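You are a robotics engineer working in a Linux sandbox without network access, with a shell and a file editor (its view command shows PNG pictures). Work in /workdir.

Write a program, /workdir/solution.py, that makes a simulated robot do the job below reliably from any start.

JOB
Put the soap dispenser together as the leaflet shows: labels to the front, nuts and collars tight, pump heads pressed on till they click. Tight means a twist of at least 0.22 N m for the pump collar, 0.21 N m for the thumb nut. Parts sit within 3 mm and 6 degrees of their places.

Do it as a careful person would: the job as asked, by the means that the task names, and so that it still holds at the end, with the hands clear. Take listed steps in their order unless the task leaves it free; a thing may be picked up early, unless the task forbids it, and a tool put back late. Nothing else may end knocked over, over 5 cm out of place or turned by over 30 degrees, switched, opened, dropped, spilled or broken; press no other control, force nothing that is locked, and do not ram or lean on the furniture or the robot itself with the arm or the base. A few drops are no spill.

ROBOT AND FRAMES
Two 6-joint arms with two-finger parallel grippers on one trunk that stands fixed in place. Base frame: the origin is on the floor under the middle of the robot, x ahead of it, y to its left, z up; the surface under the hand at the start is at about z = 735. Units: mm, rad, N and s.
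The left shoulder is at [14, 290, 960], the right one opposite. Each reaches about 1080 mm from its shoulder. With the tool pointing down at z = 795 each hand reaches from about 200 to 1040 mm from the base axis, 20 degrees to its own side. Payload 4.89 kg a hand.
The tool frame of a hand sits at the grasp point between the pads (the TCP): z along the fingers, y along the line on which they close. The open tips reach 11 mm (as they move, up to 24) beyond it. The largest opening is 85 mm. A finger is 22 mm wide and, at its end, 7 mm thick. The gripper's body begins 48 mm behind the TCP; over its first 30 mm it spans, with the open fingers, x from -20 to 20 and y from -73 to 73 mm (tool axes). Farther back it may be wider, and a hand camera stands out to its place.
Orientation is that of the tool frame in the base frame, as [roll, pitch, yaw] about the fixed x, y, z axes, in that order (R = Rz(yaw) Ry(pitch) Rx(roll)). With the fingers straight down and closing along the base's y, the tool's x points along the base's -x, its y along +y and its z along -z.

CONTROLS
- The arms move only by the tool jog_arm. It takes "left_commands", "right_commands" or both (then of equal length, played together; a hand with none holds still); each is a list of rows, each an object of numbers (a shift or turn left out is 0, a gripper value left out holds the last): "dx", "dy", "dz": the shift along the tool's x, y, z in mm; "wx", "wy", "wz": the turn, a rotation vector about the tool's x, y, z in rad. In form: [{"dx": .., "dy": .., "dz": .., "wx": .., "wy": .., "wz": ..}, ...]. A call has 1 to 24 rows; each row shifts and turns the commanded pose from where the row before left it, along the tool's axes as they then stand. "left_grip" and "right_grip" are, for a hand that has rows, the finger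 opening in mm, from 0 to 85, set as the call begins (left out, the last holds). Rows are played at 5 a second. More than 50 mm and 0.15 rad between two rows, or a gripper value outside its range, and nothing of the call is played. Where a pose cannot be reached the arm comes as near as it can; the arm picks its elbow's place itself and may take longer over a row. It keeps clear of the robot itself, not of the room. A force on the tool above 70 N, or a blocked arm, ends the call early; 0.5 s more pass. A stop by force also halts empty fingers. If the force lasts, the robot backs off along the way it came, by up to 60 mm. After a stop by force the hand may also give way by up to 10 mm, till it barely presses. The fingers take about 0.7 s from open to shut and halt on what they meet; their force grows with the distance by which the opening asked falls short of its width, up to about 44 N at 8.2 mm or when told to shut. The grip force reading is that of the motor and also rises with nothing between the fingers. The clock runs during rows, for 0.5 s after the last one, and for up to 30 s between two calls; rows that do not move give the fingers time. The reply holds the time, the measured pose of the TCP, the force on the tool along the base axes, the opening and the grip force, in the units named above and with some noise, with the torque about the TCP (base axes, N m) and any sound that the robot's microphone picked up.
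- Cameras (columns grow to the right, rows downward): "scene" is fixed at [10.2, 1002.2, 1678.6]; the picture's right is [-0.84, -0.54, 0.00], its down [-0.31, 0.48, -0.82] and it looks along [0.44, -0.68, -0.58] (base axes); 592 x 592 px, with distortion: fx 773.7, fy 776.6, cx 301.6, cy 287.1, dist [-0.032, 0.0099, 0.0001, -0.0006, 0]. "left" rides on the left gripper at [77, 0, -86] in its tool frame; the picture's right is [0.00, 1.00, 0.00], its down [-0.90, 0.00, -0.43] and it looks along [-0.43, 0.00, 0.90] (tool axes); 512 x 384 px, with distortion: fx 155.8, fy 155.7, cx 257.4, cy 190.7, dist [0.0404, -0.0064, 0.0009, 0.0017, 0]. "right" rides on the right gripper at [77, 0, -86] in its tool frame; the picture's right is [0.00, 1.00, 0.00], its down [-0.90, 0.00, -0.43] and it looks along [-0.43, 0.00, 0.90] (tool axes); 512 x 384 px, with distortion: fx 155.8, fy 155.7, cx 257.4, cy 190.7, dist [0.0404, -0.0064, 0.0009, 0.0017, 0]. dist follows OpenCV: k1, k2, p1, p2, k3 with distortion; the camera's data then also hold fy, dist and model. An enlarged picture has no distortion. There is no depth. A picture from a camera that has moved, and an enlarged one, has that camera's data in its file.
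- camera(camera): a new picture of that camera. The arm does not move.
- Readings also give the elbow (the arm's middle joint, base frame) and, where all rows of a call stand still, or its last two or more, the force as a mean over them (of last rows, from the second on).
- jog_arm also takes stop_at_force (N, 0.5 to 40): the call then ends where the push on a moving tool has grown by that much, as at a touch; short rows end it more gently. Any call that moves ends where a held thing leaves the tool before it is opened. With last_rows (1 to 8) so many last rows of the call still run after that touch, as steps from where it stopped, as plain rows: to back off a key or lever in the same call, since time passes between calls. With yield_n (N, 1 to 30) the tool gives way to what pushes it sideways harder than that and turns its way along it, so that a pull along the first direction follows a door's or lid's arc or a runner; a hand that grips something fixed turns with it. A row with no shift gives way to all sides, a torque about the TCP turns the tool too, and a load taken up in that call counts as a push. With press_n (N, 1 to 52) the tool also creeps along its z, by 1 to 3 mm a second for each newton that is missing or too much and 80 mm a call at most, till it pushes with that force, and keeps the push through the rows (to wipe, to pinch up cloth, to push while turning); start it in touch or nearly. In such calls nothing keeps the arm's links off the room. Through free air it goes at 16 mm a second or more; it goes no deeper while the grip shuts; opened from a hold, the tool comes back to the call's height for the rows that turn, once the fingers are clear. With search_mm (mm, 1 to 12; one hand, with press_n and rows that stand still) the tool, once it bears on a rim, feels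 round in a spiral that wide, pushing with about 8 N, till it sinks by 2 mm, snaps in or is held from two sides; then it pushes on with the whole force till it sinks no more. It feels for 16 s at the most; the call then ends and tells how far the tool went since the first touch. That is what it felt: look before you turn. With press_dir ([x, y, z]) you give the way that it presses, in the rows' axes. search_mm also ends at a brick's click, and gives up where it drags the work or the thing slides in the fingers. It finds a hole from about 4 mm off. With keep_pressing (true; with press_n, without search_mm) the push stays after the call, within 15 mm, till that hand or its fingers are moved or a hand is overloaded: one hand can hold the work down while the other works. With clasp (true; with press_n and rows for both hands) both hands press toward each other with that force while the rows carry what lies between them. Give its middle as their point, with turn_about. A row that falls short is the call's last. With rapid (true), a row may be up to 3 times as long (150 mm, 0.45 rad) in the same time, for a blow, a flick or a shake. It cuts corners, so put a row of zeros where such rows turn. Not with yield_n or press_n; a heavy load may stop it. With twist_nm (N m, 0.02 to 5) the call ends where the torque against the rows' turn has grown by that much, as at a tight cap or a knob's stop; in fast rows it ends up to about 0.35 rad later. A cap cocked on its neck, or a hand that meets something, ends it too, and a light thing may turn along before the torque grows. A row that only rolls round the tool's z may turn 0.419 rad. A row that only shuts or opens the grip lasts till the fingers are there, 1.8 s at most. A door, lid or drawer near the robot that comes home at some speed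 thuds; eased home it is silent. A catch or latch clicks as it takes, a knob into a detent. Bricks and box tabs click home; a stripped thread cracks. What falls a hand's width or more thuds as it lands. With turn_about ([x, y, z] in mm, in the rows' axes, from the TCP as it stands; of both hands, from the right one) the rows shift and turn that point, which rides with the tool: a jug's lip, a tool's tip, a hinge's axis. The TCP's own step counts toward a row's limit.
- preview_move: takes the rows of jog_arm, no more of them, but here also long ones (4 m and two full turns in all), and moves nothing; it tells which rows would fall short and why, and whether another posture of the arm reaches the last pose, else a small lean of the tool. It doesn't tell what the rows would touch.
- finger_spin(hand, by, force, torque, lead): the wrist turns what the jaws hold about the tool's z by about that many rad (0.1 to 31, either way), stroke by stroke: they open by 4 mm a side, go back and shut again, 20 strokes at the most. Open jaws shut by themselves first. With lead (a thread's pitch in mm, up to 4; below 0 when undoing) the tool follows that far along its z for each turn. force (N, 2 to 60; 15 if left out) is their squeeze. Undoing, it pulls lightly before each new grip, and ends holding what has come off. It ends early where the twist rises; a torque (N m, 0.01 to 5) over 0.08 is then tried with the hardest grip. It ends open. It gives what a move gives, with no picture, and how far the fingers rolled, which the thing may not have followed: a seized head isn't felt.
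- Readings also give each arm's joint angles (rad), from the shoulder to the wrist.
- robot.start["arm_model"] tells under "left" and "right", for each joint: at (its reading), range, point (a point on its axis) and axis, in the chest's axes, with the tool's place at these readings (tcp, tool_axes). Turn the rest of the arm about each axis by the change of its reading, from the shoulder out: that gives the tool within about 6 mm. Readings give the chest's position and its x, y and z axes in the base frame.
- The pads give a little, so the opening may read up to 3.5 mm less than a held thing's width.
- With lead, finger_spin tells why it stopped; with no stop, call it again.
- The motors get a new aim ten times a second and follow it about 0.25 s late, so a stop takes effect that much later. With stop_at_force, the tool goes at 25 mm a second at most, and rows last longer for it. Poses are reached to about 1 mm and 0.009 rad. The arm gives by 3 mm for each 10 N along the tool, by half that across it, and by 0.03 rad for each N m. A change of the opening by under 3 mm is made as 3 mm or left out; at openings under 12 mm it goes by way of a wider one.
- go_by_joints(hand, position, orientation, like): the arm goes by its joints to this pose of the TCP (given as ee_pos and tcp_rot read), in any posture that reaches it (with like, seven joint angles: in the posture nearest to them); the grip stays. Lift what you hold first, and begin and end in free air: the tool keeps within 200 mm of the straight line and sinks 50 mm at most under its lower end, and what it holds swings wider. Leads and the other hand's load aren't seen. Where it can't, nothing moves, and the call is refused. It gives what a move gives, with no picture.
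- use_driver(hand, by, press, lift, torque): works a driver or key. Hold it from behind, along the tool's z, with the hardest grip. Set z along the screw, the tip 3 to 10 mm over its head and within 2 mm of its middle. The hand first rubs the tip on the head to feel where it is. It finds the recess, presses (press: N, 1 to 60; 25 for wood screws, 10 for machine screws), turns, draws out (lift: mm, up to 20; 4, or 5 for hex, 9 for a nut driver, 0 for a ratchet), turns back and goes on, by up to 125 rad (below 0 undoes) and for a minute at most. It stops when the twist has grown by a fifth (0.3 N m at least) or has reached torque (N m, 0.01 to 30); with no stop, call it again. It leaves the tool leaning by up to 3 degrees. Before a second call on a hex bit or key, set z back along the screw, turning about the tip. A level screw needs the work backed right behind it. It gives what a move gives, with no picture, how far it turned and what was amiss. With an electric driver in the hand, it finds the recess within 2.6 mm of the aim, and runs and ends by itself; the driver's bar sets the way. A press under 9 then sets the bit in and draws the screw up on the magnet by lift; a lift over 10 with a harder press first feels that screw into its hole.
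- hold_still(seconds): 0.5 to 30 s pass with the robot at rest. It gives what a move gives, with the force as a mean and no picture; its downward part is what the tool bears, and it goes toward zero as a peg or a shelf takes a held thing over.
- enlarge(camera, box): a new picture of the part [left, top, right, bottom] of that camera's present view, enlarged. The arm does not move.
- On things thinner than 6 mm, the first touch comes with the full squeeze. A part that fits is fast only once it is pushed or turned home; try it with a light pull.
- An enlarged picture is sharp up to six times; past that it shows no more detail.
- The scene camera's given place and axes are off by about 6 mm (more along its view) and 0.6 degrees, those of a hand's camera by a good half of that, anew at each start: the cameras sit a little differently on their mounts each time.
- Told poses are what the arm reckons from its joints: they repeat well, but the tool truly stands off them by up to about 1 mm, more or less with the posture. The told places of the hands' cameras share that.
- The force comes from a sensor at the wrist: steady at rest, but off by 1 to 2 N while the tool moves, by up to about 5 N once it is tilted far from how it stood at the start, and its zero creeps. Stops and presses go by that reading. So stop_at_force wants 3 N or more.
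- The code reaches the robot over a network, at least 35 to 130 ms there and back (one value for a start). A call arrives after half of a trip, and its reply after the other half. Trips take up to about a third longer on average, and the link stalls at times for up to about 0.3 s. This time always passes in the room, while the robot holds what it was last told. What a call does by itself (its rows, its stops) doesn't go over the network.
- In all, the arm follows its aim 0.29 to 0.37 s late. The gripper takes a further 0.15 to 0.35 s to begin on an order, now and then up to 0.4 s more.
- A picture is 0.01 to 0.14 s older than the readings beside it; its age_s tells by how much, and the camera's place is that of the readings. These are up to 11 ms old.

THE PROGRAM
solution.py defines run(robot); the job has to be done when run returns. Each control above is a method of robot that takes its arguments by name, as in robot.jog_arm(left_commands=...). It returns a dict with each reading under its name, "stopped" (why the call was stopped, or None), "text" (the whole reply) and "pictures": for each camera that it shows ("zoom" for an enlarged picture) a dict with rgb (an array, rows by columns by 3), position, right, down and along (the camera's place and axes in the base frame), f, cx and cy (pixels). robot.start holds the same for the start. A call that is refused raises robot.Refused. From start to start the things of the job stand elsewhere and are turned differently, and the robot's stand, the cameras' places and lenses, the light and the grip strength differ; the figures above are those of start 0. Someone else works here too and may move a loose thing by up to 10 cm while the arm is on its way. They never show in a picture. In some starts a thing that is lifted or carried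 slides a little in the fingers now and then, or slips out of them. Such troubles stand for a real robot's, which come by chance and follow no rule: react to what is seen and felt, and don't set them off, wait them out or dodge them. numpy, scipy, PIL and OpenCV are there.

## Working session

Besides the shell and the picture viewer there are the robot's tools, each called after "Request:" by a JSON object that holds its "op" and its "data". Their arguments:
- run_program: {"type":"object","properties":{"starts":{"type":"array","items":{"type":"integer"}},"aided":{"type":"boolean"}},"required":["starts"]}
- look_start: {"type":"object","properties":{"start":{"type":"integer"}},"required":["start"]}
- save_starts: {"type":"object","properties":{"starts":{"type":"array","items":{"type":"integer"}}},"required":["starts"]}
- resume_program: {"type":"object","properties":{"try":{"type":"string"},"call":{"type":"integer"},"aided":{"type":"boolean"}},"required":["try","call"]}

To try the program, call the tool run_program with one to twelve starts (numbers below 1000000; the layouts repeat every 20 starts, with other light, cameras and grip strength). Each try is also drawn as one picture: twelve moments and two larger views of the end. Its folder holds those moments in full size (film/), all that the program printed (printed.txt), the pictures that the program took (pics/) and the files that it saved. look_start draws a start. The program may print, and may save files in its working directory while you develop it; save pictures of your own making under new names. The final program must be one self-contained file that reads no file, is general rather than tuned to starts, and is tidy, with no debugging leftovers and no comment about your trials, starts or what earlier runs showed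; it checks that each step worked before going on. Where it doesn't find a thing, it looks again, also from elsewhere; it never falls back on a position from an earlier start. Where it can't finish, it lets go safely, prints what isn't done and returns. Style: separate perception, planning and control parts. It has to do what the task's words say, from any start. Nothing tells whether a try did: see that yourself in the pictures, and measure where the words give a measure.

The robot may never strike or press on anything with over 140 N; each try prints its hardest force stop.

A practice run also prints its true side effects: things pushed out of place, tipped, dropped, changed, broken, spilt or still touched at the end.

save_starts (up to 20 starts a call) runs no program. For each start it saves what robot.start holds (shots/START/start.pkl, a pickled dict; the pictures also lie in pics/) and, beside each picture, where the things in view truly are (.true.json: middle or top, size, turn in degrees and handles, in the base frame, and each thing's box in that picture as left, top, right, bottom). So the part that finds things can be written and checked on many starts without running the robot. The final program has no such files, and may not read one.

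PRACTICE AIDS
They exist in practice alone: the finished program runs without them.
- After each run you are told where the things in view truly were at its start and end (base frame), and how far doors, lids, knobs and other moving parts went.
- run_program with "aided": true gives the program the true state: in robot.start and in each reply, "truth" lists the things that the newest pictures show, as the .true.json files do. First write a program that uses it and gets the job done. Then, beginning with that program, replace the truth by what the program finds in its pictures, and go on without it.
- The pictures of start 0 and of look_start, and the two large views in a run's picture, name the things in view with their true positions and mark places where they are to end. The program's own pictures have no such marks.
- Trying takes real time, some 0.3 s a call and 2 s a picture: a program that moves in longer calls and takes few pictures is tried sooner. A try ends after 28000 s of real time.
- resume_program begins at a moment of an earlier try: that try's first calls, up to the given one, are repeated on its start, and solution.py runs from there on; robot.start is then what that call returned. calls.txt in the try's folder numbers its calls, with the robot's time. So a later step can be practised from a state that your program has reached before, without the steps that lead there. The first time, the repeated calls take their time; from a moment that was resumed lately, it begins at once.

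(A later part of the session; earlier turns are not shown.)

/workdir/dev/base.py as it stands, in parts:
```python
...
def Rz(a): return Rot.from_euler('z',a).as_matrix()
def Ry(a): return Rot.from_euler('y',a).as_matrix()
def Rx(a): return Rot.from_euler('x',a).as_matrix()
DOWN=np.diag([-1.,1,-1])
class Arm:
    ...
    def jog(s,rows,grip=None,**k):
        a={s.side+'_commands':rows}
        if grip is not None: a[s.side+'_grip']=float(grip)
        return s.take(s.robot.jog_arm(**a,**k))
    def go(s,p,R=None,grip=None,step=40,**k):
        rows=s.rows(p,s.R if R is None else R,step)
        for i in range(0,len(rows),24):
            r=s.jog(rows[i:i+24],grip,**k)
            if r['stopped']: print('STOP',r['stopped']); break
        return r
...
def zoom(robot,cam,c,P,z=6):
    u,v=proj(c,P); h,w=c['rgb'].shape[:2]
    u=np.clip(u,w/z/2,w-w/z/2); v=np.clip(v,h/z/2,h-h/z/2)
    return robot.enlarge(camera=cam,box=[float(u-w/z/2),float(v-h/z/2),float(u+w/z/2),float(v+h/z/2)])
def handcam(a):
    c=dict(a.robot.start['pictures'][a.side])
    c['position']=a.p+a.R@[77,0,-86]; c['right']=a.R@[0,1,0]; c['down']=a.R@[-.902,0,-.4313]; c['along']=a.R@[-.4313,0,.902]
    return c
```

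View /workdir/viz/a.png

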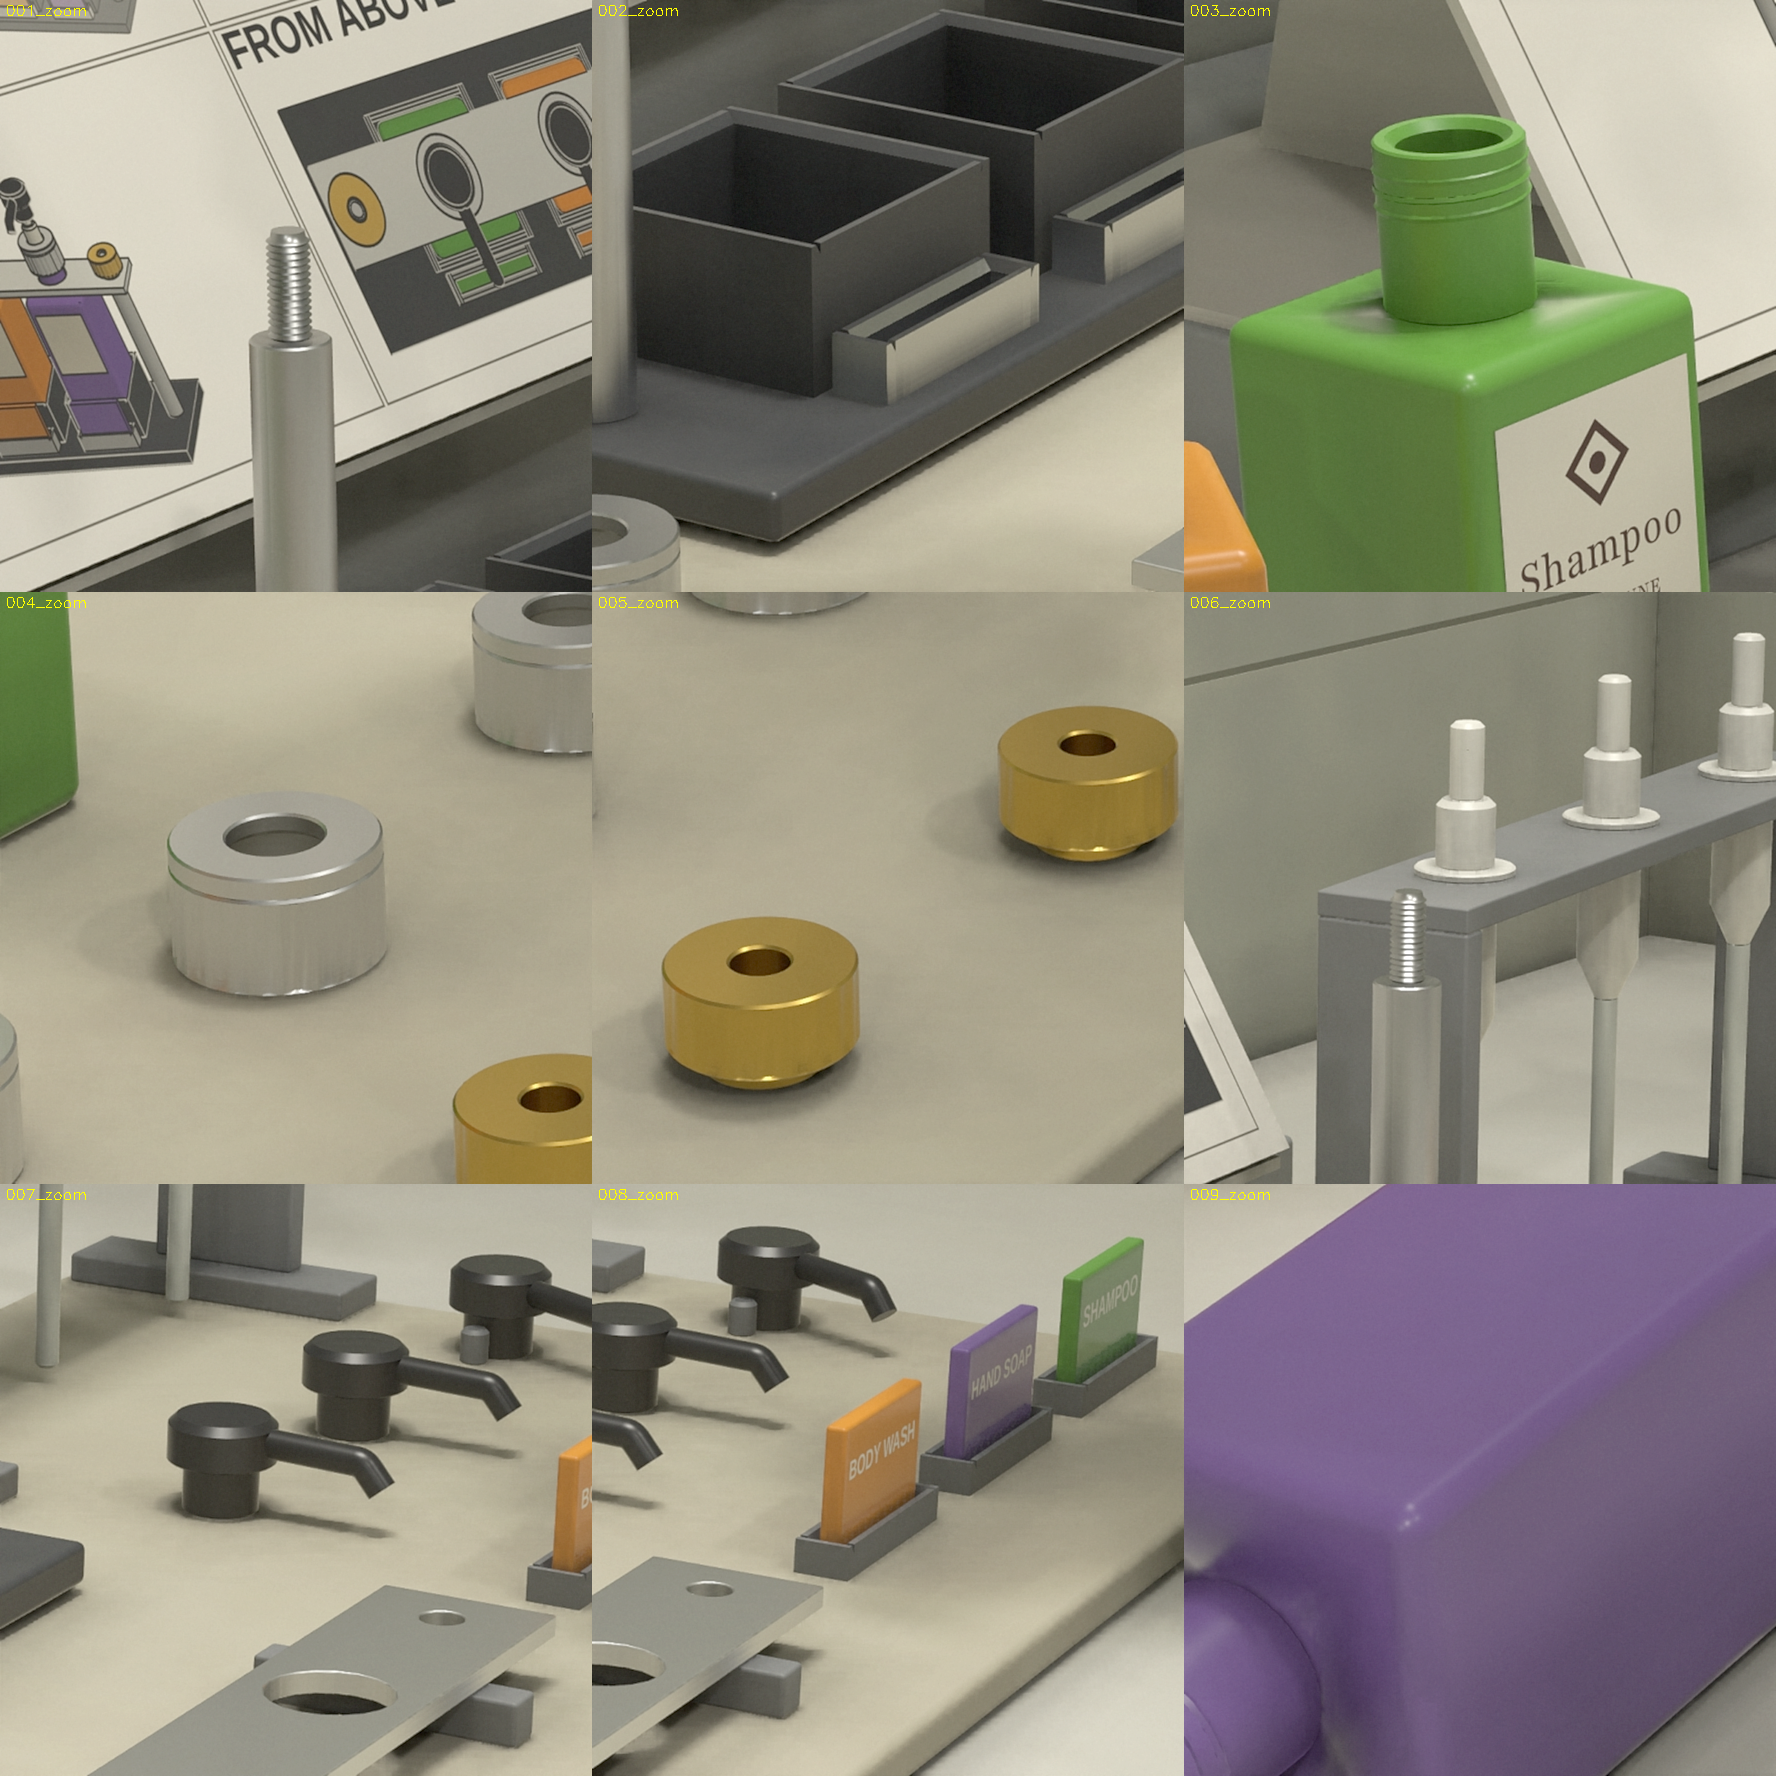

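View /workdir/viz/b.png

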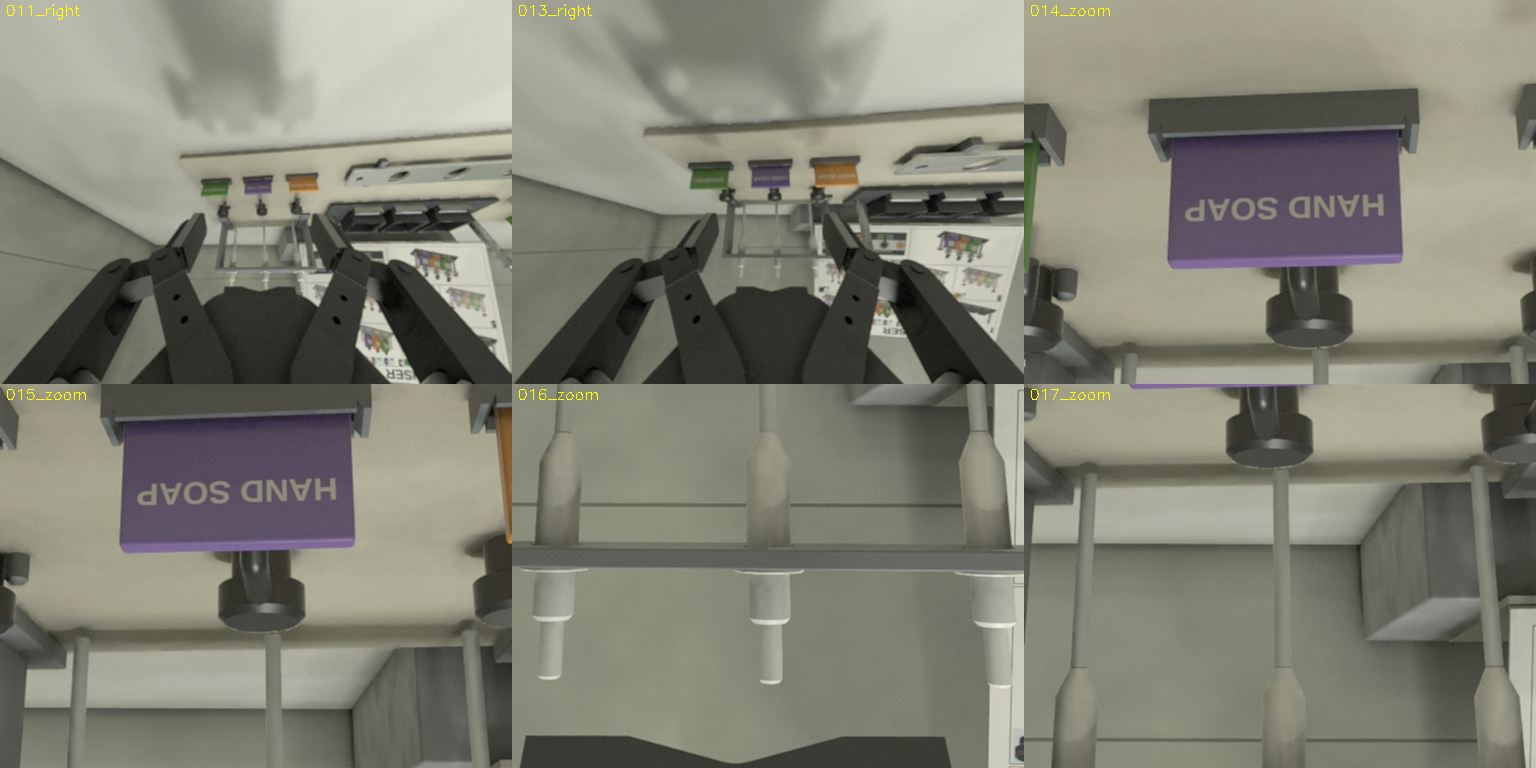

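```bash
cd /workdir; cat dev/base.py > solution.py; cat >> solution.py <<'E'
def run(robot):
    T=robot.start['truth']; c=robot.start['pictures']['scene']
    g=lambda n:[np.array(t['centre']) for t in T if n in t['name']]
    st=g('stand')[0]; bar=g('bar')[0]; D=[]; seen={}
    def snap(a,tag,P,z):
        r=zoom(robot,a.side,handcam(a),P,z) if z>1 else robot.camera(camera=a.side)
        for t in r['truth']: seen[(t['name'],tuple(t['centre']))]=t
        D.append(dict(tag=tag,side=a.side,p=a.p,R=a.R,w=a.w,pic=list(r['pictures'].values())[0]))
    def view(a,tag,P,R,d,z):
        cam=R@[77,0,-86]; al=R@[-.4313,0,.902]
        al=R@np.array([-.3,0,.954])
        a.go(P-al*d-cam,R); a.jog([{}]); snap(a,tag,P,z)
    L=Arm(robot,'left'); Rr=Arm(robot,'right')
    Rr.go([450,-450,1050],DOWN)
    for a,s in ((L,1),(Rr,-1)):
        P=bar+[0,s*90,3]
        a.go(P+[0,0,260],DOWN)
        for yaw,tx,ty in ((0,0,0),(1.5,0,0),(0,0,0.0),(-1.5,0,0),(0,0.5*s,0),(0,0,-0.6),(0,0,0.25)):
            view(a,'cal',P,Rz(yaw)@Rx(-tx)@Ry(ty)@DOWN,260,2.5)
        a.go(P+[0,0,260],DOWN)
        if s==1:
            for y in (130,72,0,-72,-130):
                a.go(st+[40,y,130],DOWN); a.jog([{}]); snap(a,'stand',st+[0,y,-40],3.5); snap(a,'standw',st+[0,0,-40],1.3)
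                if abs(y)>100: snap(a,'post',st+[0,y,60],6)
            for y in (130,0):
                a.go(st+[-110,y,90],Ry(-.6)@DOWN); a.jog([{}]); snap(a,'stands',st+[0,y,0],2.5); snap(a,'stands',st+[-30,y/130*72,-50],6); snap(a,'posts',st+[0,130,55],6)
            a.go(a.p+[0,0,100],DOWN)
            for n,P in (('bottle',g('purple dispenser')[0]),('collar',g('collar')[0]),('nut',g('collar')[0]+[-85,0,0])):
                a.go([P[0]+20,P[1],960],DOWN); a.jog([{}]); snap(a,n,P,1); snap(a,n,P+[0,0,30*(n=='bottle')],4)
                a.go([P[0]-130,P[1],960],Ry(-.7)@DOWN); a.go([P[0]-130,P[1],900]); a.jog([{}]); snap(a,n,P,3 if n=='bottle' else 5)
                a.go([P[0]-130,P[1],960],DOWN)
            a.go([450,450,1050],DOWN)
        else:
            for n,P in (('tag',g('purple name')[0]),('head',g('head')[1]),('pump',g('dip')[1]+[0,0,50])):
                a.go([P[0]+20,P[1],960],DOWN); a.go([P[0]+20,P[1],P[2]+70],DOWN); a.jog([{}]); snap(a,n,P,1); snap(a,n,P,6)
                a.go([P[0]-130,P[1],960],Ry(-.7)@DOWN); a.go([P[0]-130,P[1],900]); a.jog([{}]); snap(a,n,P,6)
                if n=='pump': snap(a,n,P-[0,0,50],2.5)
                a.go([P[0]-130,P[1],960],DOWN)
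            a.go([600,-100,1100],DOWN); a.jog([{}]); snap(a,'easel',P,1)
            a.go([600,100,1100],Ry(-.7)@DOWN); a.jog([{}]); snap(a,'easel',P,1); snap(a,'easel',[900,0,900],1.7)
            a.go([600,-300,1100],Ry(-.7)@DOWN); a.jog([{}]); snap(a,'easel',P,1); snap(a,'easel',[900,0,900],1.7)
    pickle.dump(D,open('data.pkl','wb'))
    for k,t in seen.items():
        if t not in T: print(t)
E
```

```text
(no output)
```

Request:
{"op": "run_program", "data": {"starts": [5], "aided": true}}

```text
start 5: the program ran to its end; ended at 152 s after 150 calls; force stops 0; side effects: none; picture: runs/005_start5/film.png
truly, at the start (base frame, mm): dispenser stand middle [691.0, -14.0, 816.0], turned -90.0 degrees; green dispenser bottle middle [699.0, 280.0, 813.0], turned -15.0 degrees; dip pump middle [732.0, -239.0, 828.0], turned -90.0 degrees; green name tag middle [553.0, -390.0, 764.0], turned -90.0 degrees; orange dispenser bottle middle [738.0, 356.0, 813.0], turned 2.0 degrees; dip pump middle [733.0, -314.0, 828.0], turned -90.0 degrees; orange name tag middle [552.0, -240.0, 764.0], turned -90.0 degrees; purple dispenser bottle middle [725.0, 199.0, 813.0], turned -90.0 degrees; dip pump middle [733.0, -389.0, 828.0], turned -90.0 degrees; purple name tag middle [553.0, -315.0, 764.0], turned -90.0 degrees; lock bar middle [551.0, -15.0, 759.0], turned -90.0 degrees; pump collar middle [634.0, 284.0, 757.0], turned -90.0 degrees; pump head middle [632.0, -239.0, 758.0], turned -90.0 degrees; pump collar middle [648.0, 381.0, 757.0], turned -5.0 degrees; pump head middle [632.0, -314.0, 758.0], turned -90.0 degrees; pump collar middle [654.0, 188.0, 757.0], turned 134.0 degrees
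truly, at the end (base frame, mm): dispenser stand middle [691.0, -14.0, 816.0], turned -90.0 degrees; green dispenser bottle middle [699.0, 280.0, 813.0], turned -15.0 degrees; dip pump middle [732.0, -239.0, 828.0], turned -90.0 degrees; orange dispenser bottle middle [738.0, 356.0, 813.0], turned 2.0 degrees; dip pump middle [733.0, -314.0, 828.0], turned -90.0 degrees; purple dispenser bottle middle [725.0, 199.0, 813.0], turned -90.0 degrees; dip pump middle [733.0, -389.0, 828.0], turned -90.0 degrees; lock bar middle [551.0, -15.0, 759.0], turned -90.0 degrees; pump collar middle [634.0, 284.0, 757.0], turned -90.0 degrees; pump head middle [632.0, -239.0, 758.0], turned -90.0 degrees; pump collar middle [648.0, 381.0, 757.0], turned -5.0 degrees; pump head middle [632.0, -314.0, 758.0], turned -90.0 degrees; pump collar middle [654.0, 188.0, 757.0], turned 134.0 degrees; pump head middle [633.0, -389.0, 758.0], turned -90.0 degrees; thumb nut middle [562.0, 236.0, 755.0], turned 148.0 degrees; thumb nut middle [549.0, 325.0, 755.0], turned -90.0 degrees
```

```bash
cd /workdir; cat runs/005_start5/printed.txt; ls runs/005_start5; python3 - <<'E'
import pickle,cv2,numpy as np
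D=pickle.load(open('runs/005_start5/data.pkl','rb'))
print(len(D))
def mont(ids,name,cols=4):
    ims=[]
    for i in ids:
        im=(255*(D[i]['pic']['rgb'][:,:,::-1]/255.)**.7).astype(np.uint8).copy(); cv2.putText(im,f"{i} {D[i]['tag']}",(5,15),0,.5,(0,255,255),1); ims.append(im)
    while len(ims)%cols: ims.append(ims[0]*0)
    cv2.imwrite(name,np.vstack([np.hstack(ims[i:i+cols]) for i in range(0,len(ims),cols)]))
mont(range(0,16),'viz/a.png'); mont(range(16,34),'viz/b.png'); mont(range(41,len(D)),'viz/c.png')
E
```

```text
calls.txt
data.pkl
film
film.png
pics
printed.txt
solution.py
56
```

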